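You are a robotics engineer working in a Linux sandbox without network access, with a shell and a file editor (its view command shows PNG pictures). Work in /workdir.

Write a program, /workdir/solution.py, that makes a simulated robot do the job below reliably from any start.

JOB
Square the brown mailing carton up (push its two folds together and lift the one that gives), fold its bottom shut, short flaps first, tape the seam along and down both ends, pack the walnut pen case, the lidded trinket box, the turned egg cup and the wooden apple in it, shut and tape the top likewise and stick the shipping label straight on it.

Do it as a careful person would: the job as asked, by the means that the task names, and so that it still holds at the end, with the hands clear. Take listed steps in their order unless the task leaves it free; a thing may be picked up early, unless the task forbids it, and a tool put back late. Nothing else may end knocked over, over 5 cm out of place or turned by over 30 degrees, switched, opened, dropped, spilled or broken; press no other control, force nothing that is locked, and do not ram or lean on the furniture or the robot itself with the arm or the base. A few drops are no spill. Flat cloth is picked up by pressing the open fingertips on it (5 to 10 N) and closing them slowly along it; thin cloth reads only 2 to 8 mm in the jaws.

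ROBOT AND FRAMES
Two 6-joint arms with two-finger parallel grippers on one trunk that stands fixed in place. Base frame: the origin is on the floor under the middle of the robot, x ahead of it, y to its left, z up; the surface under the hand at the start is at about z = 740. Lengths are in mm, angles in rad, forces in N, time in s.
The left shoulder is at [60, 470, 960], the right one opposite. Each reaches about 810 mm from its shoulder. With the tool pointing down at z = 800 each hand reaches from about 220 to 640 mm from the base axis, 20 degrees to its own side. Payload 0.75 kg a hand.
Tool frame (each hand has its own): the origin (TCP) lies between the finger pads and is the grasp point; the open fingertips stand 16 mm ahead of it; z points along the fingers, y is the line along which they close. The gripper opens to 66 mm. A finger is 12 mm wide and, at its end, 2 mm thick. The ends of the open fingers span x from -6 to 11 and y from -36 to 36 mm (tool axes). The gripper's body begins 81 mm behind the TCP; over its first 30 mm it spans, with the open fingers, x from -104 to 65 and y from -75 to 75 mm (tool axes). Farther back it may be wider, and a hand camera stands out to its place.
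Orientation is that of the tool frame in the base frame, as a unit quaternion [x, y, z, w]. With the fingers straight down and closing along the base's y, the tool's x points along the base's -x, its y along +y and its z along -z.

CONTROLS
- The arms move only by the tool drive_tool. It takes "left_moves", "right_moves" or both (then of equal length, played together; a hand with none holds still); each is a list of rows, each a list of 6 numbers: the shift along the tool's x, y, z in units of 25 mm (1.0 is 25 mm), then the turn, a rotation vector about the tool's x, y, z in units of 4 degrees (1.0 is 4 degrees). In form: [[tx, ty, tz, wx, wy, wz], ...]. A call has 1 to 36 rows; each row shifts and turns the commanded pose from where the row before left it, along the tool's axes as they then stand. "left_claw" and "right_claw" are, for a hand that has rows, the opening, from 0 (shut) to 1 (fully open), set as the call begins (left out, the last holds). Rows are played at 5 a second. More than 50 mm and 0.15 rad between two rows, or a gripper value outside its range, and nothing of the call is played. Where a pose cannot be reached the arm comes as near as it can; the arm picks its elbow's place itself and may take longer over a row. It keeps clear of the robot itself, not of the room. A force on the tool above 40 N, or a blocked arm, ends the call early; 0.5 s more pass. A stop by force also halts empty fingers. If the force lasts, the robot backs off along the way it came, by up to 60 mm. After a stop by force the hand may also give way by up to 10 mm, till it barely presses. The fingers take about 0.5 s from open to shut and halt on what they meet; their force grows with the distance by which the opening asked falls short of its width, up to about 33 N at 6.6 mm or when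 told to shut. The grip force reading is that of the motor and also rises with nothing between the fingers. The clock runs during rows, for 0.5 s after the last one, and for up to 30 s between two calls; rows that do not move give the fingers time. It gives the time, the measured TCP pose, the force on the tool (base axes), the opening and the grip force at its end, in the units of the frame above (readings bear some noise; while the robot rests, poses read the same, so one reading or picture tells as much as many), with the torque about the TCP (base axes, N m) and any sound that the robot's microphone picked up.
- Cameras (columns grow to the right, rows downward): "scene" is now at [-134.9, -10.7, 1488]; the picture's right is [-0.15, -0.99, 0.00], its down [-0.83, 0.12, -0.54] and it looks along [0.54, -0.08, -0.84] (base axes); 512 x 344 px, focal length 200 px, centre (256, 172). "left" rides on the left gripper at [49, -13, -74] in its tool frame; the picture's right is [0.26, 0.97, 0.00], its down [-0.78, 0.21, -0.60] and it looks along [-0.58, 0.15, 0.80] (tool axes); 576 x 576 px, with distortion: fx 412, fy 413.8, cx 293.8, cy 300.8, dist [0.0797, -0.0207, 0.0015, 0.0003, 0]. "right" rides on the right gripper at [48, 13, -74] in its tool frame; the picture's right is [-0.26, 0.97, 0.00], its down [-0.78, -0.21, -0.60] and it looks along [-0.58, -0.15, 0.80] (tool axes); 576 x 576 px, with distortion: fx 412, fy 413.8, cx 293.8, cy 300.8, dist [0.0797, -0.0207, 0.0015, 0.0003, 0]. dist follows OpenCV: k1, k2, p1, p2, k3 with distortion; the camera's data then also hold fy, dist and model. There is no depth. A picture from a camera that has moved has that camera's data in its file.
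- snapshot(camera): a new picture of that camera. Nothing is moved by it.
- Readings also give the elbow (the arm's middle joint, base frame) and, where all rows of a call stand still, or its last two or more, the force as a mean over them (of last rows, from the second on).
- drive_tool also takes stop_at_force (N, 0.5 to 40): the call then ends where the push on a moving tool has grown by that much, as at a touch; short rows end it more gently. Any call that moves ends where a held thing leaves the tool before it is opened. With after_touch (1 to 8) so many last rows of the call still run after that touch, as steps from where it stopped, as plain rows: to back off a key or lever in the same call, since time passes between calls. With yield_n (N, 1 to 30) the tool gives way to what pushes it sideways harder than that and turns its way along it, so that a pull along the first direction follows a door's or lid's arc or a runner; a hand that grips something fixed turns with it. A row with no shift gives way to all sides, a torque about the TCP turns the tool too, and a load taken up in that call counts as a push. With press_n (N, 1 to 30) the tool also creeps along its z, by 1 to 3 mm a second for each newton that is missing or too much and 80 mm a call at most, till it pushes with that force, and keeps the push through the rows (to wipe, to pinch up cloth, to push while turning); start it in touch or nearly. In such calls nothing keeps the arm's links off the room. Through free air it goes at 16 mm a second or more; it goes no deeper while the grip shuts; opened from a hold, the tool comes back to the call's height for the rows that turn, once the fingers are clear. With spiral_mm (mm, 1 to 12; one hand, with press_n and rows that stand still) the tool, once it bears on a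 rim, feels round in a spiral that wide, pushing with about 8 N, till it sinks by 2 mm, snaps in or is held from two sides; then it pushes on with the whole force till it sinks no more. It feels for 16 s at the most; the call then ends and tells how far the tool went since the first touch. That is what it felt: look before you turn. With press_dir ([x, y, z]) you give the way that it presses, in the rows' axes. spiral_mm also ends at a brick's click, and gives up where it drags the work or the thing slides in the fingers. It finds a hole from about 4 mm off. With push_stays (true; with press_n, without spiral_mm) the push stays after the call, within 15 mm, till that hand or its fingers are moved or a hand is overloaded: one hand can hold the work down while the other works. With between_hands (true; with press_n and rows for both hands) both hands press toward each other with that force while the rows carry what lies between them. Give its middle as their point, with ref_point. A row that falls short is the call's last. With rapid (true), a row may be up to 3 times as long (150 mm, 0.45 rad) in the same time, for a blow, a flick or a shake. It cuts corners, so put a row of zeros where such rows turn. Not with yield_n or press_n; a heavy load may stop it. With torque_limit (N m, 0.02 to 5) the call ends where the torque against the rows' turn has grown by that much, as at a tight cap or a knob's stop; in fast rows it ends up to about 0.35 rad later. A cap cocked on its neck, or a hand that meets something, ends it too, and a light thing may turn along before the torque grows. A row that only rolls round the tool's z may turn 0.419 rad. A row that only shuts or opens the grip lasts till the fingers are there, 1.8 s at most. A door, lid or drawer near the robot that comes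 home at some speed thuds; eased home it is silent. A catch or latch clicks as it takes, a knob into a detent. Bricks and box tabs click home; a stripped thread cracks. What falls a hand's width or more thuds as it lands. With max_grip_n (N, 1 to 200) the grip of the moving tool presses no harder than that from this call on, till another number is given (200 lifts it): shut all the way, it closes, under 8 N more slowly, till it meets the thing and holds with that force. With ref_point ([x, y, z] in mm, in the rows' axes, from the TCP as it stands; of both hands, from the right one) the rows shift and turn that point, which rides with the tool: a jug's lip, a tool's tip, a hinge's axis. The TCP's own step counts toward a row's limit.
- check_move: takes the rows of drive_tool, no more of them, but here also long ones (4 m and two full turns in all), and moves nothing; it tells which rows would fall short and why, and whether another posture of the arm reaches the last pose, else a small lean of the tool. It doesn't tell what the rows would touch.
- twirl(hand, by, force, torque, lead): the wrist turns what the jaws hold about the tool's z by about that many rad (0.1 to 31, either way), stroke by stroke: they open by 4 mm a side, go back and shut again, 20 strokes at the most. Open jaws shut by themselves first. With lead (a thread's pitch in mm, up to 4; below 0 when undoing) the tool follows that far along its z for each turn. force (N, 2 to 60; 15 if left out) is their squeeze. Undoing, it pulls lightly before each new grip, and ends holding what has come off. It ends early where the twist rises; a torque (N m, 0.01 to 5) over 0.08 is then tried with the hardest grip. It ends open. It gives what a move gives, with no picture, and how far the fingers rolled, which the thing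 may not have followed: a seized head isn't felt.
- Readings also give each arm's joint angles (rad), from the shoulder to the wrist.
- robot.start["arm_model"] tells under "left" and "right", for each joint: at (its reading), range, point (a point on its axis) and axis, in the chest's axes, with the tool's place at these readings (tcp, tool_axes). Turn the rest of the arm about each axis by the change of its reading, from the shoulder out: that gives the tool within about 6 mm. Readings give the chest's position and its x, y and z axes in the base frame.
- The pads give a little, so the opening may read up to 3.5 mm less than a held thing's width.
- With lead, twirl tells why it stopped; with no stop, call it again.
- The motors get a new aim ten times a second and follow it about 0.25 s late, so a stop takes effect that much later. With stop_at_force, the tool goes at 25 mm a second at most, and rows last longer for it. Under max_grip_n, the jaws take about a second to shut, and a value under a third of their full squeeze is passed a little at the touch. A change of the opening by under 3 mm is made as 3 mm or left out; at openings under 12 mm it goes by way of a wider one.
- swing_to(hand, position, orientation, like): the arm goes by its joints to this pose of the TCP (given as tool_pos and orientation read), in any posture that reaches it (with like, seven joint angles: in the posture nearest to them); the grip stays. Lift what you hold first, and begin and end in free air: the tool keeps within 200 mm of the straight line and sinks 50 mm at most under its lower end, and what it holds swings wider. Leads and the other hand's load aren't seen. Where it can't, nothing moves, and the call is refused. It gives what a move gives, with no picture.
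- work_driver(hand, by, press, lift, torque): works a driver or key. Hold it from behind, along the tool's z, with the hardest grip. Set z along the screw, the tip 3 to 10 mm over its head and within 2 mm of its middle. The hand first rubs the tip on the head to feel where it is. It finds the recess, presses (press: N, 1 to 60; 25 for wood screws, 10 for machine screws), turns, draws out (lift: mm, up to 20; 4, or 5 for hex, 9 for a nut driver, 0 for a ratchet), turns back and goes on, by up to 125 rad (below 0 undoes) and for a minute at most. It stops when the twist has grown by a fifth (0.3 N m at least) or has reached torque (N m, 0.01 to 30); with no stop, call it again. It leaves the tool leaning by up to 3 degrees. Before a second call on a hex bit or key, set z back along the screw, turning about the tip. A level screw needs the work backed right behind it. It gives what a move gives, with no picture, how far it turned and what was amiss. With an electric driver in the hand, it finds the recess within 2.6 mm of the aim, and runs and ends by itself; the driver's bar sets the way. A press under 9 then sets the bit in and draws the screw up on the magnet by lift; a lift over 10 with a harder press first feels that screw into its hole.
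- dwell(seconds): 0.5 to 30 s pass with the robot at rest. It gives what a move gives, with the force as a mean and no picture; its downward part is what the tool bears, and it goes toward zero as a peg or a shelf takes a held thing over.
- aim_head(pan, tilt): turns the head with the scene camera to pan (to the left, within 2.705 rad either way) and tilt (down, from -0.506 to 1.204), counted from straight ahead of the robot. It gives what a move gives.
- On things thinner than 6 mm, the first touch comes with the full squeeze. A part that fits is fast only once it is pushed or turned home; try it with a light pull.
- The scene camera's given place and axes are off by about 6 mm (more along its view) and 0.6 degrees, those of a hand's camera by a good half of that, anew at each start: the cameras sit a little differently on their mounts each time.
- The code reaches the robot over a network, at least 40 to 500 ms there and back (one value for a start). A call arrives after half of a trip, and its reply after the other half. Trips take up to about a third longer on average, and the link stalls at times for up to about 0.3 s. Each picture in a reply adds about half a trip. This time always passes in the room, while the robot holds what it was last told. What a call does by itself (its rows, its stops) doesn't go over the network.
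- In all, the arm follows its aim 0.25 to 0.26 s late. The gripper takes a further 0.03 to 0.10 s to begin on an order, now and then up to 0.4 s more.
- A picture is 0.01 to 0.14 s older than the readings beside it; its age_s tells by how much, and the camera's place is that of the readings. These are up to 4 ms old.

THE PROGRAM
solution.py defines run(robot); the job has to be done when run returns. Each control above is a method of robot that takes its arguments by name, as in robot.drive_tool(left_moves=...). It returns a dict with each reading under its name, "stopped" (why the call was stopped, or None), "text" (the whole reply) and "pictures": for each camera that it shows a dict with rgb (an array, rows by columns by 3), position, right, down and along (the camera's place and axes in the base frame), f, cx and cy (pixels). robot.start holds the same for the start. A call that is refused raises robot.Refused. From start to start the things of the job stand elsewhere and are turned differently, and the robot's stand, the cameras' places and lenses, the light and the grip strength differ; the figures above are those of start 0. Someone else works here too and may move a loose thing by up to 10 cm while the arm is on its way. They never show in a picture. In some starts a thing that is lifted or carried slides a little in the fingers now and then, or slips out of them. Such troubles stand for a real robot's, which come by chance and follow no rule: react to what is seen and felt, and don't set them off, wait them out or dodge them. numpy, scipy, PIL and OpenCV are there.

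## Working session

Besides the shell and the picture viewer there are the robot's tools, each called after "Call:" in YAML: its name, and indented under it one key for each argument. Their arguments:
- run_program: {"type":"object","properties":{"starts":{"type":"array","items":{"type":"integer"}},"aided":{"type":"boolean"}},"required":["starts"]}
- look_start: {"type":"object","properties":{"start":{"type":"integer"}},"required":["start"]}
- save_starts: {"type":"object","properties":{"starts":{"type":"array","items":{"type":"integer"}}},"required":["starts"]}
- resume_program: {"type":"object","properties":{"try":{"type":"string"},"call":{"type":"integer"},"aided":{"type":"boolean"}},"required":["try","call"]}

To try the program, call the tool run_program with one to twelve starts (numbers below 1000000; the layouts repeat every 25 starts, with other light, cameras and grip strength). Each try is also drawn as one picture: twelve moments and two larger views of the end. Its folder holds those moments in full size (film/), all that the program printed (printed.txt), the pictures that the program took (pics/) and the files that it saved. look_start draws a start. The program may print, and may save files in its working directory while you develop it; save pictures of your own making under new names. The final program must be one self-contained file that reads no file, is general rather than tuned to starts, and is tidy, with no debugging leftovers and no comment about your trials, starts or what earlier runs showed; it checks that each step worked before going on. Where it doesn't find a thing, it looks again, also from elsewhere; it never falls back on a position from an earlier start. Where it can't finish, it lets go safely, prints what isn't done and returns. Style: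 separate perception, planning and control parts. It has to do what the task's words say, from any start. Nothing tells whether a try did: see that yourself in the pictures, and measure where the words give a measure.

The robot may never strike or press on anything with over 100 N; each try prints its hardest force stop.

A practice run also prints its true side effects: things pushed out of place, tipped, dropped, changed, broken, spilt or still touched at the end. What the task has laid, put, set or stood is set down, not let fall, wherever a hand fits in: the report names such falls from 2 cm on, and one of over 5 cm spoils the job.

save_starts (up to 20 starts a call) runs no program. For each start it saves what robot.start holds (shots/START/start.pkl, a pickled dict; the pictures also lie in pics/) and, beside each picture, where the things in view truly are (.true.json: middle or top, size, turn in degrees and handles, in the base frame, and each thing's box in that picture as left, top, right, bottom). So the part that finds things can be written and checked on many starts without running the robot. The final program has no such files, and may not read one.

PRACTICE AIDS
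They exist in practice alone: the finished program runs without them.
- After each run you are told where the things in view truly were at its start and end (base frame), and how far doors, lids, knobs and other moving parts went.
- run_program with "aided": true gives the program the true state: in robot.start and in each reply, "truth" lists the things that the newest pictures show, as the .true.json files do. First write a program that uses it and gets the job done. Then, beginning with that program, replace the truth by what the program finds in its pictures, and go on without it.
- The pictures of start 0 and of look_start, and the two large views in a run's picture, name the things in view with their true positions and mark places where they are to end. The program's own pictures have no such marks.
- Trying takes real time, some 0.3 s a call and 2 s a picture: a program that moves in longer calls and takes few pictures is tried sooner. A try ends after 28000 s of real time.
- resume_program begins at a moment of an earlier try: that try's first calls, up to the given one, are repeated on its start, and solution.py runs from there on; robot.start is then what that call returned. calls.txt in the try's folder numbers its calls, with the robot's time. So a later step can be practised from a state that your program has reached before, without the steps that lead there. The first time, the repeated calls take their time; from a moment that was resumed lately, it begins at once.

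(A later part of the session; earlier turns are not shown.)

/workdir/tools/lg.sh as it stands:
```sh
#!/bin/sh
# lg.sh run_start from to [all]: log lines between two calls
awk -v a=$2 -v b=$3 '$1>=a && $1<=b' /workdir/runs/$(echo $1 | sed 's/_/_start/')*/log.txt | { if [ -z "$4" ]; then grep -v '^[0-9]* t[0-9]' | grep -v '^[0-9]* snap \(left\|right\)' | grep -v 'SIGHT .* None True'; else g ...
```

```bash
cd /workdir && cat src/64_carton.py; cat src/44_poses.py
```

```text
# ======================================================================================
# The job: working on the carton
# ======================================================================================


def slide(cell, goal):
    """Turns the flat carton as goal is turned, or else shifts it there, with two fingertips on it."""
    body = cell.body
    track_lean(cell)
    start = cell.carton.place
    by = wrap(goal.yaw - start.yaw)
    goal = swung(start, by) if abs(by) > 5 * DEG else Pose(goal.p, start.R)
    way = cell.planner().sliding(start, goal, cell.carton.lean)
    hand = cell.begin(way)
    body.move({hand: way[1]}, 40)
    body.bear_down(hand, 10)
    body.trace({hand: way[2]}, 14, (14, 9), extra=2, press=hand.push)
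    body.press({hand: -2 * Z})
    body.move({hand: way[2].backed(60)}, 60, pushes={hand: 0 * Z})
    cell.carton = lying_carton(goal, FLAT_LEAN)


def track_lean(cell):
    """Tracks the lying carton, however far it is opened, and returns its lean in degrees."""
    cell.park()
    shapes = [lying_carton(cell.carton.place, lean * DEG) for lean in (2, 15, 30, 45, 60, 75, 90, 105)]
    return cell.track(slack=30, shapes=shapes).lean / DEG


def open_out(cell):
    """Pushes the carton's folds together and lifts the right one till the short walls stand at 78
    degrees. Returns with both hands on it."""
    body, left, right = cell.body, cell.left, cell.right
    for look in (True, False):
        place, first = cell.carton.place, min(cell.carton.lean / DEG, 77)
        stop, lift = cell.planner().squaring(cell.carton.place, cell.carton.lean / DEG)
        cell.begin(stop)
        cell.begin(lift)
        if look:
            cell.track(left, right)
    along = place.R[:, 0]

    def raise_fold(leans, push, speed):
        leans = [lean for lean in leans if lean > first - 1]
        if leans:
            diagonal = unit(place.R @ (LONG * X + SHORT * ry(-leans[-1] * DEG)[:, 0]))
            body.move({left: [stop_pose(place, lean) for lean in leans], right: [fold_pose(place, lean) for lean in leans]},
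                      speed, rows=4, pushes={left: max(push - 3, 0.8 * push) * along - 8 * Z, right: -push * diagonal})

    def gives():
        for leans, push in (([2], 6), ([2], 13), ([7], 13)):
            raise_fold(leans, push, 20)
        before = right.pose.p
        for lean, push in ((7, 24), (10, 24), (14, 22), (18, 18), (22, 14), (26, 11), (30, 8)):
            raise_fold([lean], push, 15)
        if first > 8 or 8 < (before - right.pose.p) @ along < 45:
            return True
        raise_fold([22, 14, 7, 2], 6, 30)
        return False

    body.move({left: stop_pose(place, first, 8, 15), right: lift[1].shifted(14 * Z)})
    body.settle(left, right)
    body.move({left: stop_pose(place, first, 8), right: lift[1].shifted(2 * Z)}, 40)
    body.move({left: stop[1], right: lift[1].shifted(-5 * along)}, 20)
    body.settle(right, within=0.6)
    body.press({left: -8 * Z}, 4)
    if not (gives() or gives()):
        body.press({left: 0 * Z, right: 0 * Z}, 5)
        body.move({left: [stop_pose(place, first, 18, 4), stop[0]], right: [lift[1].shifted(8 * along), lift[0]]}, 40)
        raise Failed("neither fold gives")
    raise_fold([35, 40, 45, 50], 5, 40)
    raise_fold([57, 64, 71, 78], 3, 40)


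def overfold(cell, last):
    """Goes on from open_out: rolls the right fingers on top of the fold, folds the carton on to
    the lean last (degrees) and lets it spring back."""
    body, left, right, place = cell.body, cell.left, cell.right, cell.carton.place

    def inward(lean, force):
        return {right: -force * place.R @ ry(-lean * DEG)[:, 0]}

    def arc(start, end, count):
        return [overfold_pose(place, lean) for lean in np.linspace(start, end, count)]

    body.move({right: [fold_pose(place, 76, tilt) for tilt in (-30, -10, 10, 30)]}, 100, pushes=inward(55, 3))
    body.move({right: [fold_pose(place, lean, 30) for lean in (81, 86, 92)]}, 30, pushes=inward(60, 6))
    body.move({right: [fold_pose(place, 92, 30 + 18 * share, share) for share in (0.25, 0.5, 0.75, 1)]}, 60, pushes=inward(82, 9))
    body.press({left: 0 * Z})
    body.move({left: [left.aim.shifted(10 * Z - 8 * place.R[:, 0]), left.retreat(170)]})
    body.move({right: arc(94, 112, 6)}, 30)
    body.move({right: arc(116, last, 7)}, 40, pushes={right: 0 * Z})
    body.wait(8)
    body.move({right: arc(last, 100, 6) + [overfold_pose(place, lean).shifted(up * Z)
                                           for lean, up in ((90, 4), (80, 16), (78, 70))]}, 40)
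    cell.carton = lying_carton(place @ Pose([-20, 0, 0]), SQUARE)


def stand_up(cell):
    """Stands the lying carton at the place of work, its near end up."""
    body, hand = cell.body, cell.right
    cell.park()
    way = cell.planner().standing_up(cell.track())
    cell.begin(way)
    body.move({hand: way[1:4]}, 80)
    body.settle(hand)
    body.claw(0, hand)
    if not 0.5 < hand.gap < 9:
        raise Failed("the fingers missed the carton's wall")
    body.move({hand: way[4]}, 60)
    body.move({hand: way[5:-3]})
    body.move({hand: way[-3].shifted(2 * Z)}, 40)
    body.settle(hand)
    body.claw(44, hand)
    cell.carton = way.detail
    body.move({hand: way[-2:]}, 80)
    cell.park()
    cell.track()


def tip_over(cell):
    """Lays the standing carton on its side, its open end toward the robot."""
    body = cell.body
    cell.park()
    ways = {cell.begin(way): way for way in cell.planner().tipping(cell.track())}

    def squeeze(index):
        return {hand: -7 * way.detail[index] for hand, way in ways.items()}

    body.move({hand: way[1].shifted(5 * way.detail[0]) for hand, way in ways.items()}, 60)
    body.settle(*ways)
    body.move({hand: way[1] for hand, way in ways.items()}, 20, rows=8, pushes=squeeze(0))
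    body.move({hand: way[2] for hand, way in ways.items()}, 50)
    body.move({hand: way[3:-2] for hand, way in ways.items()}, 70, pushes=squeeze(-1))
    body.move({hand: way[-2] for hand, way in ways.items()}, 30)
    body.move({hand: way[-2].shifted(3 * way.detail[-1]) for hand, way in ways.items()}, 20, rows=6,
              pushes=dict.fromkeys(ways, 0 * Z))
    cell.carton = cell.carton.placed(TIPPED).over().resting()
    body.move({hand: way[-1] for hand, way in ways.items()}, 60)
    cell.park()
    cell.track()


def spread_flaps(cell):
    """Bends both long flaps out, so that the gripper fits into the carton."""
    body = cell.body
    cell.park()
    ways = {cell.begin(way): way for way in cell.planner().spreading(cell.track(flaps=[0, 2]))}
    body.move({hand: way[1] for hand, way in ways.items()}, 60)
    body.settle(*ways)
    body.trace({hand: way[2:] for hand, way in ways.items()}, most=(6, 10))
    body.move({hand: [way[8], way[6], way[5], way[5].shifted(50 * Z)] for hand, way in ways.items()}, 60,
              pushes=dict.fromkeys(ways, 0 * Z))
    cell.carton = cell.carton.folded(SPREAD)
    cell.park()
    if cell.track(flaps=[0, 2]).flaps[0, ::2].max() > -45 * DEG:
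        raise Failed("the flaps don't stay spread")


def raise_flaps(cell):
    """Brings the spread flaps upright again."""
    body = cell.body
    cell.park()
    ways = {cell.begin(way): way for way in cell.planner().raising(cell.track(flaps=[0, 2]))}
    body.move({hand: way[1] for hand, way in ways.items()}, 60)
    body.settle(*ways)
    body.claw(0, *ways)
    if not all(0.5 < hand.gap < 9 for hand in ways):
        raise Failed("the fingers missed a flap")
    body.trace({hand: way[2:] for hand, way in ways.items()}, most=(6, 8))
    body.move({hand: way[-3] for hand, way in ways.items()}, 60, pushes=dict.fromkeys(ways, 0 * Z))
    body.claw(30, *ways)
    body.move({hand: hand.retreat(60) for hand in ways})
    cell.carton = cell.carton.folded(np.array([-9, 0, -9, 0]))
    cell.park()
    if cell.track(flaps=[0, 2]).flaps[0, ::2].min() < -28 * DEG:
        raise Failed("the flaps don't stay up")


def fold_flaps(cell):
    """Folds the short flaps in, and the long ones so far over them that they keep them down."""
    body, left, right = cell.body, cell.left, cell.right
    cell.park()
    carton = cell.track(flaps=[0, 2])
    shut, spread = cell.planner().folding_short(carton)
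    cell.begin(spread)
    cell.begin(shut)
    body.settle(left, right)
    body.trace({left: shut.poses, right: spread.poses}, astray=12)
    body.trace({right: [tip_at(carton.pose([0, -22, z]), spread[-1].R) for z in (47, 34)]}, 5)
    body.move({left: [left.aim.backed(25), left.retreat(100)]}, pushes={left: 0 * Z})
    cell.carton.flaps[0, 1::2] = 98 * DEG

    pinch = cell.planner().pinching_long(cell.track())
    cell.begin(pinch)
    body.move({left: pinch[1]}, 60)
    body.settle(left)
    body.claw(0, left)
    if not 0.5 < left.gap < 9:
        raise Failed("the fingers missed the long flap")
    body.trace({left: pinch[2:-2]}, most=(6, 8))
    body.move({right: right.aim.shifted(110 * Z)}, pushes={right: 0 * Z})
    cell.carton.flaps[0, 1:] = np.array([88, 62, 88]) * DEG

    push = cell.planner().pushing_long(cell.track(), -55, 24)
    cell.begin(push)
    body.trace({right: push[1:], left: [left.aim] * len(push[1:])}, 8, (12, 9))
    body.move({right: push[-2:3:-1] + [push[4].backed(60)]}, pushes={right: 0 * Z})
    cell.carton.flaps[0, 0] = 40 * DEG
    pin_flap(cell)
    body.move({left: pinch[-2]}, 60, pushes={left: 0 * Z})
    body.claw(16, left)
    body.move({left: pinch[-1]}, 60)
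    cell.carton.flaps[0, 2] = 25 * DEG


def pin_flap(cell):
    """Presses the right hand's long flap down near its far end, which keeps the carton from sliding."""
    body, hand = cell.body, cell.right
    way = cell.planner().pushing_long(cell.track(), 68, 44)
    cell.begin(way)
    body.trace({hand: way[1:]}, 10, (6, 8))
    body.press({hand: -13 * Z})
    if (hand.pose.p - way[-1].p)[2] > 7:
        raise Failed("the long flap doesn't go down")
    cell.carton.flaps[0, 0] = SQUARE


def hold_shut(cell):
    """Presses both long flaps down with the left hand, and leaves it there. A carton that has strayed
    is drawn back to its place with both hands meanwhile."""
    body, left, right = cell.body, cell.left, cell.right
    if not right.push.any():
        cell.park()
        cell.carton = cell.carton.folded(np.array([40, 88, 40, 88]))
        pin_flap(cell)
    carton = cell.track()
    way = cell.planner().holding_shut(carton)
    cell.begin(way)
    body.trace({left: way[1:]}, 9, (6, 12))
    body.press({left: -12 * Z})
    if (left.pose.p - way[-1].p)[2] > 7:
        raise Failed("the flaps don't go down")
    cell.carton = Carton(carton.pose, SQUARE, carton.flaps).folded(90)
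    home = cell.carton.placed(work_place(carton)).resting()
    if np.any(np.array(home.pose.apart(carton.pose)) > [25, 8 * DEG]):
        shift = home.pose @ carton.pose.inverse()
        body.trace({hand: shift @ hand.aim for hand in (left, right)}, 10, (9, 0), extra=2, press=-10 * Z)
        body.press({hand: -12 * Z for hand in (left, right)})
        cell.carton = home
    outward = cell.carton.pose.R[:, 0]
    body.move({right: [right.aim.shifted(22 * Z + 4 * outward), right.aim.shifted(70 * Z + 50 * outward)]}, 60,
              pushes={right: 0 * Z})
    cell.park(right)
    cell.track(slack=24)
# ======================================================================================
# Planning: where the tool stands against the things (angles in degrees)
# ======================================================================================

WORK = Pose([366, -75, TABLE], rz(-48 * DEG))                    # where both hands reach the carton's bottom
PACKING = Pose([380, -85, TABLE], WORK.R)                        # and its top
TIPPED = Pose([390, -130, TABLE], rz(-68 * DEG) @ rx(-SQUARE))   # where it lies while it is turned over
PARKED = {"left": np.array([0.11, -0.22, 1.5, 0.62, 1.78, -1.48]),       # out of the way, watching the carton
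          "right": np.array([-0.4, -0.26, 1.53, 0.57, 2.0, -1.85])}
SIGNS = (1, -1)
SPREAD = np.array([-68, 0, -68, 0])                              # the flaps while the carton is packed
UPRIGHT_GRIPS, ALL_GRIPS = (0, 8, 14, 20, 28), (0, 10, 20, 30, 40, 50)    # tilts of the tool

# The places in the carton, from its floor's middle. The gripper only fits in near the middle,
# so the last two items stand on the pen case.
SLOTS = {"pen case": (0, -9, 0), "trinket box": (0, 43, 0), "egg cup": (36, -9, 26), "apple": (-34, -9, 26)}


def open_carton():
    """The carton as it stands to be packed."""
    return Carton(WORK).folded(90).over().placed(PACKING).resting()


def work_place(carton):
    return PACKING if carton.flaps[1, 0] > 1 else WORK


def slot(carton, name):
    """An item's place in the carton, as a list of goals (cost, pose)."""
    return [(0, carton.pose @ Pose(np.add(SLOTS[name], FLOOR * Z)))]


def tip_at(point, R, x=3.8, y=0.0, z=FINGERTIP):
    """The tool pose with orientation R whose spot (x, y, z) lies at point."""
    return Pose(point - R @ [x, y, z], R)


def edge_at(point, R, depth, sign=-1):
    """As tip_at, for the fingers' edge that faces sign * x, depth behind the tips."""
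    return tip_at(point, R, 3.8 + sign * (4.6 + 0.36 * depth), z=FINGERTIP - depth)


def swung(place, by):
    """The flat carton's place once it has been turned by its right end."""
    return place.turned(by * Z, place(45 * X))


def stop_pose(place, lean, out=2, height=2):
    """The shut fingers on the table, as a stop for the left fold. They tilt away as the wall rises."""
    R = place.R @ ry(-np.interp(lean, [45, 76], [30, 44]) * DEG) @ axes(-Z, -Y)
    return tip_at(place([-LONG / 2 - 1 - out, -36, height]), R, y=-2)


def fold_pose(place, lean, tilt=None, rolled=0.0):
    """The open fingers' edges on the right fold, the tool tilted over the carton by tilt. Rolled (up
    to 1), only the near finger bears on it, and more steeply from above."""
    tilt = np.interp(lean, [10, 60, 78], [-10, -25, -30]) if tilt is None else tilt
    fold = [LONG / 2 + 1 + SHORT * np.cos(lean * DEG), 10 * rolled - 44, 4.3 + SHORT * np.sin(lean * DEG)]
    depth = np.interp(lean, [2, 60], [7, 12]) + 10 * rolled
    R = place.R @ ry(-tilt * DEG) @ axes(-Z, X) @ rz(48 * rolled * DEG)
    return tip_at(place(fold), R, -0.8 - 0.38 * depth, 34 + 10 * rolled, FINGERTIP - depth)


def overfold_pose(place, lean):
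    """The same beyond square, so steeply that the carton folds rather than slides."""
    return fold_pose(place, lean, np.interp(lean, [115, 142], [48, 40]), 1)


def tips_on_flap(carton, k, angle, spot, R, face=-1, y=0.0):
    """The fingertips on a flap's outer (face -1) or inner face, at spot (along, from the crease)."""
    flap = carton.flap(k, 0, angle * DEG)
    normal = face * flap.R[:, 1]
    room = CARD / 2 + 4.6 * abs(normal @ R[:, 0]) + (0 if y else 2 * abs(normal @ R[:, 1]))
    return tip_at(flap([spot[0], 0, spot[1]]) + room * normal, R, y=y)


def flap_stroke(carton, k, along, stages, toward, y=0.0):
    """Poses that fold a flap in by its outer face, from stages (angle, distance from the crease,
    lean of the tool). toward is the way of the tool's x in the crease's frame."""
    return [tips_on_flap(carton, k, angle, (along, distance),
                         carton.hinge(k).R @ rx(lean * DEG) @ axes(-Z, toward), y=y)
            for angle, distance, lean in stages]


def flap_spread(carton, k, angle, along):
    """The shut fingers that push a flap out: their edge on its free edge, later their tips on its face."""
    R = carton.hinge(k).R @ rx(np.interp(-angle, [0, 49, 75, 120], [20, 42, 42, 24]) * DEG) @ axes(-Z, Y)
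    if angle < -62:
        return tips_on_flap(carton, k, angle, (along, 50), R, 1)
    return edge_at(carton.flap(k, 0, angle * DEG)([along, CARD / 2, FLAP]), R, 21)


def flap_pinch(carton, k, angle, spot, side, sign):
    """The tips on both faces of a flap, coming from its free edge (side 0) or its +x end (90)."""
    z = ry(side * DEG) @ -Z
    return carton.flap(k, 0, angle * DEG) @ tip_at([spot[0], 0, spot[1]], axes(z, sign * np.cross(Y, z)))


def carry_path(carton, goal, lifts):
    """The carton's poses on its way to goal, its lowest corner lifts above the table meanwhile."""
    corners = carton.placed(Pose()).boxes().reshape(-1, 3)
    between = [carton.pose.toward(goal.pose, share) for share in np.linspace(0, 1, len(lifts))]
    return ([carton.pose] + [pose.shifted(Z * (TABLE + lift - pose(corners)[:, 2].min()))
                             for pose, lift in zip(between, lifts)] + [goal.pose])


def drawn_back(pose, stages, axis):
    """The pose drawn back and leant about its fingertips, for each of stages (distance, lean)."""
    return [pose.backed(back).turned(axis * lean * DEG, pose.backed(back)(FINGERTIP * Z)) for back, lean in stages]


GUN_GRIP = tip_at(np.array([-40, -17, 13]), axes(-Z, X))     # the tool in the gun's frame


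def gun_lift(pose, pull, swerve):
    """The lying gun's poses as it is lifted. So that it doesn't twist in the fingers, it is first
    rolled up on edge on its nose, which meanwhile slides nearer by pull and swerves to the right."""
    nose, stages = Pose([150, -62, 0]), ((0, 0, 0), (8, 6, 0), (13, 30, 0.5), (18, 58, 1))
    raised = [pose @ Pose(np.array([-pull, -swerve, 2]) * share) @ nose
              @ Pose(R=rz(-share * swerve / 190) @ ry(pitch * DEG) @ rx(roll * DEG)) @ nose.inverse()
              for pitch, roll, share in stages]
    return raised + [raised[-1].shifted(55 * Z)]


def roller_pose(carton, x, z, rise):
    """The gun's pose with its roller at (x, 0, z) of the carton, its handle rise above the carton's -x."""
    R = carton.pose.R @ ry(rise * DEG) @ axes(-Y, X)
    return Pose(carton.pose([x, 0, z]) - R @ ROLLER, R)


def label_pinch(pose, side, sign):
    """The tips on the end of the label that hangs over its feeder, coming from that side of it."""
    R = ry(28 * DEG) @ rz(side * DEG) @ axes(X, sign * Y)
    return pose @ tip_at(np.array([-30 - abs(side) / 15, 0, FEEDER_TOP]), R)


def label_descent(pose, side, sign):
    """The tool's poses that bring the label's far end down first, then the rest, to pose."""
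    length, R = 80 + abs(side) / 15, ry(25 * DEG) @ rz(side * DEG) @ axes(X, sign * Y)
    return [pose @ tip_at(np.array([50 - length * np.cos(a), 0, 2 + length * np.sin(a)]), R)
            for a in np.linspace(40, 3 + abs(side) / 6, 5) * DEG]


def alike(pose, symmetry):
    """The poses in which a thing stands just as in this one."""
    return [pose @ Pose(R=rz(a)) for a in np.arange(0, 2 * np.pi - 1e-6, symmetry or 15 * DEG)]


def grips(thing, tilts):
    """(cost, the tool's pose in the thing's frame) for the ways to hold an item, cheapest first."""
    options = [(0.12 * tilt + 0.12 * abs(along) + (sign < 0) * 0.1,
                tip_at(np.array([along, 0, thing.hold]), ry(sign * tilt * DEG) @ axes(-Z, X),
                       z=FINGERTIP - thing.depth))
               for tilt in tilts for sign in SIGNS[:1 + (tilt > 0)]
               for along in ((0, 25, -25) if thing.symmetry else (0,))]
    return sorted(options, key=lambda option: option[0])
```

```bash
cd /workdir && grep -n "distance_to" src/46_planner.py && grep -A12 "LAYOUT 22" tmp/mock_a.txt | cut -c1-200; grep -A6 "LAYOUT 24" tmp/mock_a.txt | cut -c1-200; cat src/42_routes.py
```

```text
321:def distance_to(room, name, pose):
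326:    return distance_to(room, name, pose) < margin
347:            gap = min(distance_to(Room(blocks), name, things[name]) for name in fixed)
LAYOUT 22
   workplace [(390, -215, -89)] ['tape gun', 'trinket box', 'apple', 'pen case', 'egg cup'] 9s
   HIT right fixture -1 lay_gun:2230<put_aside:2297
   HIT right fixture -5 lay_gun:2234<put_aside:2297
   workplace as is 0 [] 1s
   HIT right fixture 0 take_gun:2222<tape:2882
   HIT right fixture -1 lay_gun:2230<tape:2885
   HIT right fixture -5 lay_gun:2234<tape:2885
  OK calls 630 pics 116 t 1216 cpu 38
LAYOUT 24
   workplace as is 0 ['trinket box', 'apple', 'egg cup'] 1s
   HIT right label -7 move_item:2183<<genexpr>:2290
   HIT right label -5 begin:1992<put_down:2189
LAYOUT 24
   workplace as is 0 ['trinket box', 'apple', 'egg cup'] 1s
   HIT right label -7 move_item:2183<<genexpr>:2290
   HIT right label -5 begin:1992<put_down:2189
   workplace as is 0 [] 1s
   workplace as is 0 [] 1s
  OK calls 600 pics 120 t 1145 cpu 16
# ======================================================================================
# Planning: keeping clear
# ======================================================================================

# Balls (x, y, z, radius) that cover a finger, counted from its inner face, and the gripper's body.
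FINGER_BALLS = np.array([[3.8, 2, 11, 5], [4, 4, 2, 9], [4, 7, -12, 13], [-7, 12, -28, 13],
                         [11, 12, -28, 13], [-15, 16, -45, 15], [15, 16, -45, 15],
                         [-8, 16, -68, 16], [8, 16, -68, 16]])
BODY_BALLS = np.array([[x, y, -92, 18] for x in (-20, 12) for y in (-62, -31, 0, 31, 62)]
                      + [[x, y, -122, 25] for x in (-81, -53) for y in (-10, 10)]
                      + [[54, -10, -86, 19], [54, 10, -86, 19], [-10, 0, -122, 33],
                         [0, 0, -165, 38], [0, 0, -200, 40]])
FINGERS = 2 * len(FINGER_BALLS)


def balls_in(part):
    """Balls that cover a block."""
    radius = max(part.size.min() * 0.62, 14.0)
    counts = np.ceil(part.size / (1.62 * radius)).astype(int)
    grid = itertools.product(*[((np.arange(n) + 0.5) / n - 0.5) * s for n, s in zip(counts, part.size)])
    centres = part.pose(list(grid))
    return np.column_stack([centres, np.full(len(centres), radius)])


def hand_balls(gap, carried=()):
    """The gripper, and the blocks that it carries, as balls in the tool's frame."""
    finger = FINGER_BALLS + [0, gap / 2, 0, 0]
    return np.concatenate([finger, finger * [1, -1, 1, 1], BODY_BALLS, *map(balls_in, carried)])


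def arm_balls(arm, q, balls):
    """The hand's balls and the links' in the room."""
    tool, points, _ = arm.chain(q)
    links = np.r_[np.linspace(points[0], points[2], 6)[3:], np.linspace(points[2], points[3], 8)[1:-1]]
    return np.r_[np.column_stack([tool(balls[:, :3]), balls[:, 3]]),
                 np.column_stack([links, np.full(len(links), 34.0)])]


def dots(places):
    """Places as balls without a radius."""
    return np.pad(places, ((0, 0), (0, 1)))


def ball_gap(some, others):
    return np.min(cdist(some[:, :3], others[:, :3]) - some[:, 3:] - others[:, 3])


class Room:
    """What has to be kept clear of: blocks, and the balls of an arm."""

    def __init__(self, blocks, other=None):
        self.centres = np.array([part.pose.p for part in blocks])
        self.turns = np.array([part.pose.R for part in blocks])
        self.halves = np.array([part.size / 2 for part in blocks])
        self.rounding = np.array([[part.rounding] for part in blocks])
        self.other = other

    def clearance(self, balls):
        local = (balls[None, :, :3] - self.centres[:, None]) @ self.turns
        beyond = np.abs(local) - self.halves[:, None]
        x, y, z = beyond[..., 0] + self.rounding, beyond[..., 1] + self.rounding, beyond[..., 2]
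        side = np.hypot(np.maximum(x, 0), np.maximum(y, 0)) + np.minimum(np.maximum(x, y), 0) - self.rounding
        distance = np.hypot(np.maximum(side, 0), np.maximum(z, 0)) + np.minimum(np.maximum(side, z), 0)
        least = np.min(distance - balls[:, 3])
        if self.other is not None:
            least = min(least, ball_gap(balls, self.other) - 10)
        return least


def plan_route(arm, balls, start, goal, room, held=None, margin=22.0):
    """Sets of joint angles from start to goal between which the arm keeps clear. What it holds (name,
    pose on the tool) is kept upright; the gun on edge, as it would twist in the fingers if flat."""
    reach = np.array([600, 600, 450, 250, 250, 150.0])

    def clearance(q):
        leeway = 0.0
        if held:
            upright = arm.tool(q).R[2] @ held[1].R[:, 2]
            leeway = 0.55 - abs(upright) if held[0] == "tape gun" else upright - np.cos(35 * DEG)
        return min(room.clearance(arm_balls(arm, q, balls)), margin + 150 * leeway)

    def length(corners):
        return sum(np.linalg.norm((b - a) * reach) for a, b in zip(corners, corners[1:]))

    ends = [(q, clearance(q) - 2) for q in (start, goal)]

    def free(a, b):
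        count = int(length([a, b]) / 14) + 2
        for k in sorted(range(1, count + 1), key=lambda k: (k < count, -(k & -k))):
            q = a + (b - a) * k / count
            if clearance(q) < min(margin, *[room + 0.1 * length([q, end]) for end, room in ends]):
                return False
        return True

    def ways_out(q):
        tool = arm.tool(q)
        for back, up in ((0, 0), (50, 0), (0, 70), (60, 60), (0, 150), (120, 0), (50, 170), (30, 260)):
            out = arm.joints(tool.backed(back).shifted(Z * up), q)
            if back + up == 0:
                yield [q]
            elif arm.spare(out) > 0 and out[4] * np.sign(q[4]) > 0.2 and free(q, out):
                yield [q, out]

    def shortened(corners):
        kept = [0]
        while kept[-1] < len(corners) - 1:
            kept.append(next(k for k in range(len(corners) - 1, 0, -1)
                             if k == kept[-1] + 1 or free(corners[kept[-1]], corners[k])))
        return [corners[k] for k in kept]

    if free(start, goal):
        return [start, goal]
    trees = [list(ways_out(start)), list(ways_out(goal))]
    for first, last in sorted(itertools.product(*trees), key=lambda pair: length(pair[0] + pair[1][::-1])):
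        if free(first[-1], last[-1]):
            return first + last[::-1]

    # Trees of ways grow from both ends, toward postures chosen by chance, till they meet.
    rng, found = np.random.default_rng(0), []
    for attempt in range(4000):
        tree, opposite = trees if attempt % 2 else trees[::-1]
        spread = np.array([0.5, 0.5, 0.5, 0.9, 0.7, 1.0]) * min(0.5 + attempt / 800, 1.5)
        target = start + (goal - start) * rng.uniform() + spread * rng.normal(size=6) - [0, 0.3, 0, 0, 0, 0]
        branch = min(tree, key=lambda way: length([way[-1], target]))
        q = branch[-1] + (target - branch[-1]) * min(1, rng.uniform(60, 400) / length([branch[-1], target]))
        if arm.spare(q) > 0.02 and abs(q[4]) > 0.25 and free(branch[-1], q):
            tree.append(branch + [q])
            mate = min(opposite, key=lambda way: length([way[-1], q]))
            if free(q, mate[-1]):
                found.append(shortened((tree[-1] + mate[::-1])[::1 if attempt % 2 else -1]))
        if len(found) >= 5 or found and attempt > 600:
            return min(found, key=length)
    raise Failed(f"the {arm.name} arm finds no clear way to {np.round(arm.tool(goal).p)}")


class Way:
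    """Poses that an arm's tool is to pass with the fingers gap apart. start holds the joint
    angles for the first one. room is the least distance (mm) on the way from an obstacle, from
    the end of the arm's reach, or between the gripper's body and the table."""

    def __init__(self, arm, poses, gap, balls, room, cost=0.0, detail=None):
        self.arm, self.poses, self.gap, self.cost, self.detail = arm, poses, gap, cost, detail
        self.start, self.room, self.balls, chosen = None, -1000.0, [], None
        first = arm.joints(poses[0])
        for penalty in () if first is None else (0, 12):
            path = [other_wrist(first) if penalty else first]
            while len(path) < len(poses) and path[-1] is not None:
                path.append(arm.joints(poses[len(path)], path[-1]))
            if path[-1] is None:
                return
            if len(path) < 2 or np.abs(np.diff(path, axis=0)).max() < 1.3:
                spare = min(200 * min(min(arm.spare(q), abs(q[4]) - 0.15) for q in path), 60)
                if min(spare, 25) - penalty > min(self.room, 25):
                    chosen, self.start, self.room = path, path[0], spare
            if self.room > 13:
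                break
        if self.room > 0:
            self.balls = [arm_balls(arm, q, balls) for q in chosen]
            body = np.concatenate([each[FINGERS:FINGERS + len(BODY_BALLS)] for each in self.balls])
            self.room = min(self.room, room.clearance(np.concatenate(self.balls)),
                            np.min(body[:, 2] - body[:, 3]) - TABLE)

    def __getitem__(self, index):
        return self.poses[index]


def best_way(arm, options, gap, room, carried=(), enough=25.0):
    """Of options (cost, poses, detail), the way with the most room for its cost, or None."""
    best, top, balls = None, -np.inf, hand_balls(gap, carried)
    for cost, poses, detail in options:
        if enough - cost > top:
            way = Way(arm, poses, gap, balls, room, cost, detail)
            if way.room > 0 and min(way.room, enough) - cost > top:
                best, top = way, min(way.room, enough) - cost
    return best
```

```bash
cd /workdir && grep -n "HELD\|PRINT\|STEP" runs/072_start8/log.txt | tail -32 | cut -c1-200; grep -n "HELD\|PRINT" runs/072_start1/log.txt | tail -22 | cut -c1-200; cat src/34_finding.py
```

```text
1:0 STEP 0 look round t0
51:43 STEP 1 make room t96
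219:168 STEP 2 square the carton up t337
275:215 STEP 3 stand it bottom up t436
302:238 STEP 4 fold the bottom shut t476
402:328 STEP 5 tape the bottom t618
459:378 HELD (array([1.2, 0. , 3.4]), array([-0. , -5.4, -0. ])) 0.9s
530:435 PRINT Trouble with the step 'tape the bottom': the blade doesn't cut the tape.
532:435 PRINT failed at call 435
543:444 HELD (array([0.9, 0. , 4.7]), array([-0., -5., -0.])) 1.4s
625:518 HELD (array([-1.9,  0. ,  2.2]), array([-0. , -4.6, -0. ])) 0.9s
697:577 PRINT Trouble with the step 'tape the bottom': the blade doesn't cut the tape.
699:577 PRINT failed at call 577
708:586 HELD (array([5.1, 0. , 1.9]), array([-0. , -1.4, -0. ])) 1.3s
785:656 HELD (array([2.8, 0. , 3.4]), array([-0. , -4.6,  0. ])) 0.9s
816:684 PRINT Trouble with the step 'tape the bottom': the tape doesn't catch.
818:684 PRINT failed at call 684
827:691 HELD (array([-27.5,   0. ,  24.9]), array([ -0. , -41.4,  -0. ])) 0.8s
829:691 PRINT Trouble with the step 'let go': there is no room or reach to take the tape gun.
833:692 PRINT Trouble with the step 'let go': there is no room or reach to take the tape gun.
892:745 PRINT Trouble with the step 'tape the bottom': the tape gun isn't to be seen.
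894:745 PRINT failed at call 745
895:745 PRINT ended at call 745
618:449 HELD (array([-0.9,  0. ,  2.6]), array([-0. , -3.5,  0. ])) 1.0s
686:512 PRINT Trouble with the step 'tape the bottom': the blade doesn't cut the tape.
688:512 PRINT failed at call 512
699:522 HELD (array([5.2, 0. , 2.8]), array([ 0. ,  2.6, -0. ])) 1.3s
721:544 PRINT Trouble with the step 'tape the bottom': the carton isn't as it should be.
723:544 PRINT failed at call 544
728:549 PRINT Trouble with the step 'tape the bottom': the carton isn't as it should be.
730:549 PRINT failed at call 549
735:554 PRINT Trouble with the step 'tape the bottom': the carton isn't as it should be.
737:554 PRINT failed at call 554
738:554 PRINT ended at call 554
# ======================================================================================
# Perception: finding things
# ======================================================================================

WORK_AREA = np.array([[120.0, -850.0], [760.0, 520.0]])


def placed_looks(looks, pose):
    return {colour: [pose(points) for points in solids] for colour, solids in looks.items()}


def mean_under(image, mask):
    """The image's mean under the mask, for each place of that."""
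    return cv2.matchTemplate(image, np.float32(mask / max(mask.sum(), 1)), cv2.TM_CCORR)


def search(view, looks, guess, yaws, area, avoid, least_seen=0.6):
    """Yields, best first, the poses at which looks match the picture, and how well (up to 1). They
    differ from guess by a shift within area and a turn about the vertical by one of yaws. What
    is hidden doesn't count against a pose, as long as the share least_seen is in view."""
    points = guess(np.concatenate(sum(looks.values(), [])))
    z, extent = points[:, 2].mean(), np.linalg.norm(points - guess.p, axis=1).max()
    cell = np.clip(extent / 30, 2.0, 5.0)
    half = int((1.5 * extent + 20) / cell)
    low, high = np.array(area[0]) - half * cell, np.array(area[1]) + half * cell
    blocked, seen = view.from_above(avoid, z, low, high, cell)
    seen = np.float32(seen & (blocked == 0))
    layers = {colour: seen * view.from_above(np.clip(2 * view.likeness(colour), -1, 1), z, low, high, cell)[0]
              for colour in looks}
    rim, matches = np.ones((2 * int(9 / cell) + 1,) * 2, np.uint8), []
    for yaw in yaws:
        match = 0
        for colour, solids in placed_looks(looks, Pose(guess.p, rz(yaw) @ guess.R)).items():
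            rays = [points - view.pose.p for points in solids]
            shadows = [view.pose.p + ray * (z - view.pose.p[2]) / np.minimum(ray[:, 2:], -1) for ray in rays]
            inside = filled((2 * half + 1,) * 2, [(s - guess.p)[:, 1::-1] / cell + half for s in shadows])
            around = cv2.dilate(inside, rim, iterations=2) - cv2.dilate(inside, np.ones((3, 3)))
            within, without = (mean_under(layers[colour], mask)
                               / np.maximum(mean_under(seen, mask), least_seen) ** 0.7 for mask in (inside, around))
            match += np.minimum((within - without) / 2, np.minimum(within, -without) + 0.25) / len(looks)
        matches.append(match)
    best, turns = np.max(matches, axis=0), np.argmax(matches, axis=0)
    while best.max() > -1:
        peak = np.unravel_index(best.argmax(), best.shape)
        yield Pose([*(area[0] + cell * np.array(peak)), guess.p[2]], rz(yaws[turns[peak]]) @ guess.R), best[peak]
        cv2.circle(best, (int(peak[1]), int(peak[0])), int(extent / cell), -1.0, -1)


def fit_outlines(views, model, start, spread, slack, others=()):
    """Fits the numbers x, of which model(x) gives looks, to the views. slack (mm) is how far
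    the first guess may be off; others are solids whose neighbourhood is left out. Returns x,
    its uncertainty, and the share of the expected outline that was found in place."""
    start, avoid = np.r_[start, 0.0], [view.covered(others) for view in views]
    images, x = [{colour: view.likeness(colour) for colour in model(start[:-1])} for view in views], start
    for reach in (slack, slack / 2, slack / 4, 0):
        looks, outlines = model(x[:-1]), []
        middle = np.concatenate(sum(looks.values(), [])).mean(axis=0)
        for view, image, mask in zip(views, images, avoid):
            pixels = reach * view.focal[0] / np.linalg.norm(middle - view.pose.p) + (4 if view.hand else 2)
            noise = max(pixels / 4, 1.5 if view.hand else 0.5)
            outlines += [(Outline(view, solids, mask).snap(image[colour], pixels), colour, noise)
                         for colour, solids in looks.items()]

        def misses(x):    # the last number is how much the head's blur shrinks an outline
            looks = model(x[:-1])
            return np.concatenate([(o.misses(looks[colour]) - x[-1] * (o.view.hand is None)) / noise
                                   for o, colour, noise in outlines])

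        x, error = robust_fit(misses, x, [*spread, 1.0], 1.0, start, rounds=3)
    expected = sum(outline.expected for outline, _, _ in outlines)
    return x[:-1], error[:-1], np.sum(np.abs(misses(x)) < 2) / max(expected, 8)


def near(pose, distance):
    return pose.p[:2] + [[-distance], [distance]]


def find_on_table(view, looks, symmetry, guess=None, others=(), facing=0.0):
    """The pose of something that stands on the table, or None. It is sought near guess, if
    that is given, else all over the table, turned by at most a right angle from facing."""

    def fitted(pose):
        x, error, found = fit_outlines([view], lambda x: placed_looks(looks, on_table(*x)), [*pose.p[:2], pose.yaw],
                                       [15, 15, 0.15 if symmetry else 1e-6], 8, others)
        return (on_table(*x), found) if found > 0.3 and max(error[:2]) < 5 else (pose, 0.0)

    step, avoid, finds = 6 * DEG * bool(symmetry), view.covered(others), [(0.0, None)]
    if guess is None:
        guess, area, steps, least_seen = on_table(450, -150, facing), WORK_AREA, np.arange(-15, 15), 0.8
    else:
        unmoved, found = fitted(guess)
        if found > 0.6:
            return unmoved
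        area, steps, least_seen = near(guess, 130), np.arange(-8, 9), 0.4
    for rough, match in itertools.islice(search(view, looks, guess, np.unique(steps * step), area, avoid, least_seen), 6):
        if match > 0.2:
            pose, match = next(search(view, looks, rough, np.unique(np.arange(-2, 3) * step / 2), near(rough, 20),
                                      avoid, least_seen), (rough, 0))
            pose, found = fitted(pose)
            finds.append((match + found / 2, pose))
    merit, pose = max(finds, key=lambda find: find[0])
    return pose if merit > (1.05 if area is WORK_AREA else 0.8) else None


def fit_held(views, looks, tool, held, others=()):
    """The pose on the tool of a thing that may have slid or turned between the fingers, or None."""

    def changed(x):
        return held.turned(x[2] * Y, FINGERTIP * Z).shifted([x[0], 0, x[1]])

    fits = [fit_outlines(views, lambda x: placed_looks(looks, tool @ changed(x)), [0, slid, turned * DEG],
                         [6, 12, 0.25], 6, others) for slid in (0, 12) for turned in range(-72, 33, 8)]
    x, error, found = max(fits, key=lambda fit: fit[2])
    return changed(x) if found > 0.42 and max(error[:2]) < 3 else None


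def fit_carton(views, carton, others=(), loose=(), slack=16.0):
    """The carton as the views show it, near the given one, or None. Of its flaps, the loose
    ones may stand at other angles, and so may its walls as long as neither end is shut."""

    def changed(x):
        flaps = carton.flaps.copy()
        flaps[0, list(loose)] = x[4:]
        return Carton(Pose([*x[:2], carton.pose.p[2]], rz(x[2]) @ carton.pose.R), x[3], flaps).resting()

    start = np.r_[carton.pose.p[:2], 0, carton.lean, carton.flaps[0, list(loose)]]
    shears = carton.lean > 2 * FLAT_LEAN and carton.flaps[:, 0].max() < 80 * DEG
    spread = [slack, slack, 0.15, 0.008 * slack if shears else 1e-6] + [0.3] * len(loose)

    def fit(start):
        return fit_outlines(views, lambda x: {"card": list(changed(x).boxes())}, start, spread, slack, others)

    best = fit(start)
    for k in range(4, len(start)):
        other = max((fit(np.r_[best[0][:k], angle * DEG, best[0][k + 1:]]) for angle in (0, -22, -44, -66, -88)),
                    key=lambda each: each[2])
        best = other if other[2] > best[2] + 0.025 else best
    x, error, found = best
    return changed(x) if found > 0.55 and max(error[:2]) < 4 else None


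def find_carton(view, shapes, others=()):
    """The carton, shaped and resting like one of the given ones but up to a hand's length from it."""
    best, top = None, 0.4
    for carton in shapes:
        pose, match = next(search(view, {"card": list(carton.placed(Pose()).boxes())}, carton.pose,
                                  np.arange(-8, 9) * 5 * DEG, near(carton.pose, 150), view.covered(others)), (None, 0))
        if match > top:
            best, top = carton.placed(pose), match
    return best


def find_table(view):
    """The corners (x, y) of the blue table top."""
    low, cell = np.array([100.0, -1000.0]), 8.0
    layer, seen = view.from_above(view.likeness("table"), TABLE, low, [900, 700], cell)
    blue = cv2.morphologyEx(((layer > 0) & seen).astype(np.uint8), cv2.MORPH_OPEN, np.ones((3, 3)))
    count, labels, stats, _ = cv2.connectedComponentsWithStats(blue)
    large = [k for k in range(1, count) if stats[k, cv2.CC_STAT_AREA] > 0.15 * stats[1:, cv2.CC_STAT_AREA].max()]
    if not large:
        raise Failed("the table isn't to be seen")
    return cv2.boxPoints(cv2.minAreaRect((low + cell * np.argwhere(np.isin(labels, large))).astype(np.float32)))


def taped_share(view, carton, points):
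    """The share of those points on the carton's seam that the view shows to be more orange or
    more shiny than the card on both sides. Points that it doesn't show are taken on trust."""
    pixels = view.project(carton.pose(np.array(points)[:, None] + np.outer([-9, 9, -46, 46], Y)))
    seen = np.all(view.holds(pixels) & (view.sample(view.hidden, pixels) == 0), axis=1)
    warmth, brightness = (view.sample(image, pixels) for image in (view.warmth, view.brightness))
    shine = np.maximum(brightness[:, :2] / brightness[:, 2:].mean(axis=1, keepdims=True) - 1, 0)
    return np.mean(((warmth[:, :2] + 0.3 * shine).min(axis=1) > warmth[:, 2:].mean(axis=1) + 0.025) | ~seen)
```

```bash
cd /workdir && W=170 tools/lg.sh 072_1 508 545 | cut -c1-230 | head -70
```

```text
512 PRINT Trouble with the step 'tape the bottom': the blade doesn't cut the tape.
512 at attempt:2876 > tape:2858 > lay:2727 > down_near_wall:2716
512 PRINT failed at call 512
513 WAY take the tape gun room 15 cost 0 right
521 snap scene bbf=50 btf=1 bw=90 fbf=48 lbf=87 ltf=1 lw=90 rbf=87 rtf=0 rw=90
522 HELD (([5.2, 0. , 2.8]), ([ 0. , 2.6, -0. ])) 1.3s
522 WAY take the tape gun room 13 cost 0 right
542 snap scene bbf=50 btf=1 bw=90 fbf=48 lbf=87 rbf=87 rtf=0 rw=90
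544 TRACK FAILED pin_flap:2567<hold_shut:2583
544 PRINT Trouble with the step 'tape the bottom': the carton isn't as it should be.
544 at attempt:2876 > tape:2855 > hold_shut:2583 > pin_flap:2567 > track:2126
544 PRINT failed at call 544
518 PRINT Trouble with the step 'tape the bottom': the blade doesn't cut the tape.
518 at attempt:2876 > tape:2858 > lay:2727 > down_near_wall:2716
518 PRINT failed at call 518
519 WAY take the tape gun room 16 cost 0 right
520 TEXT heard: snap
527 snap scene bbf=90 bw=87 fbf=90 ftf=-3 lbf=90 ltf=-0 lw=93 rw=93
528 HELD (([ 5.6, 0. , -1.9]), ([-0. , 1.6, -0. ])) 1.4s
543 snap scene fbf=90
545 TRACK pin_flap:2567<hold_shut:2583 [351.6 -85.3 861.8] yaw -48.9 lean 92.6 [40. 88. 40. 88.] err [-0.6 -1.2 0.8] spread 0.0 yaw -0.1 0.3s
545 WAY fold the long flap room 60 cost 0 right
```

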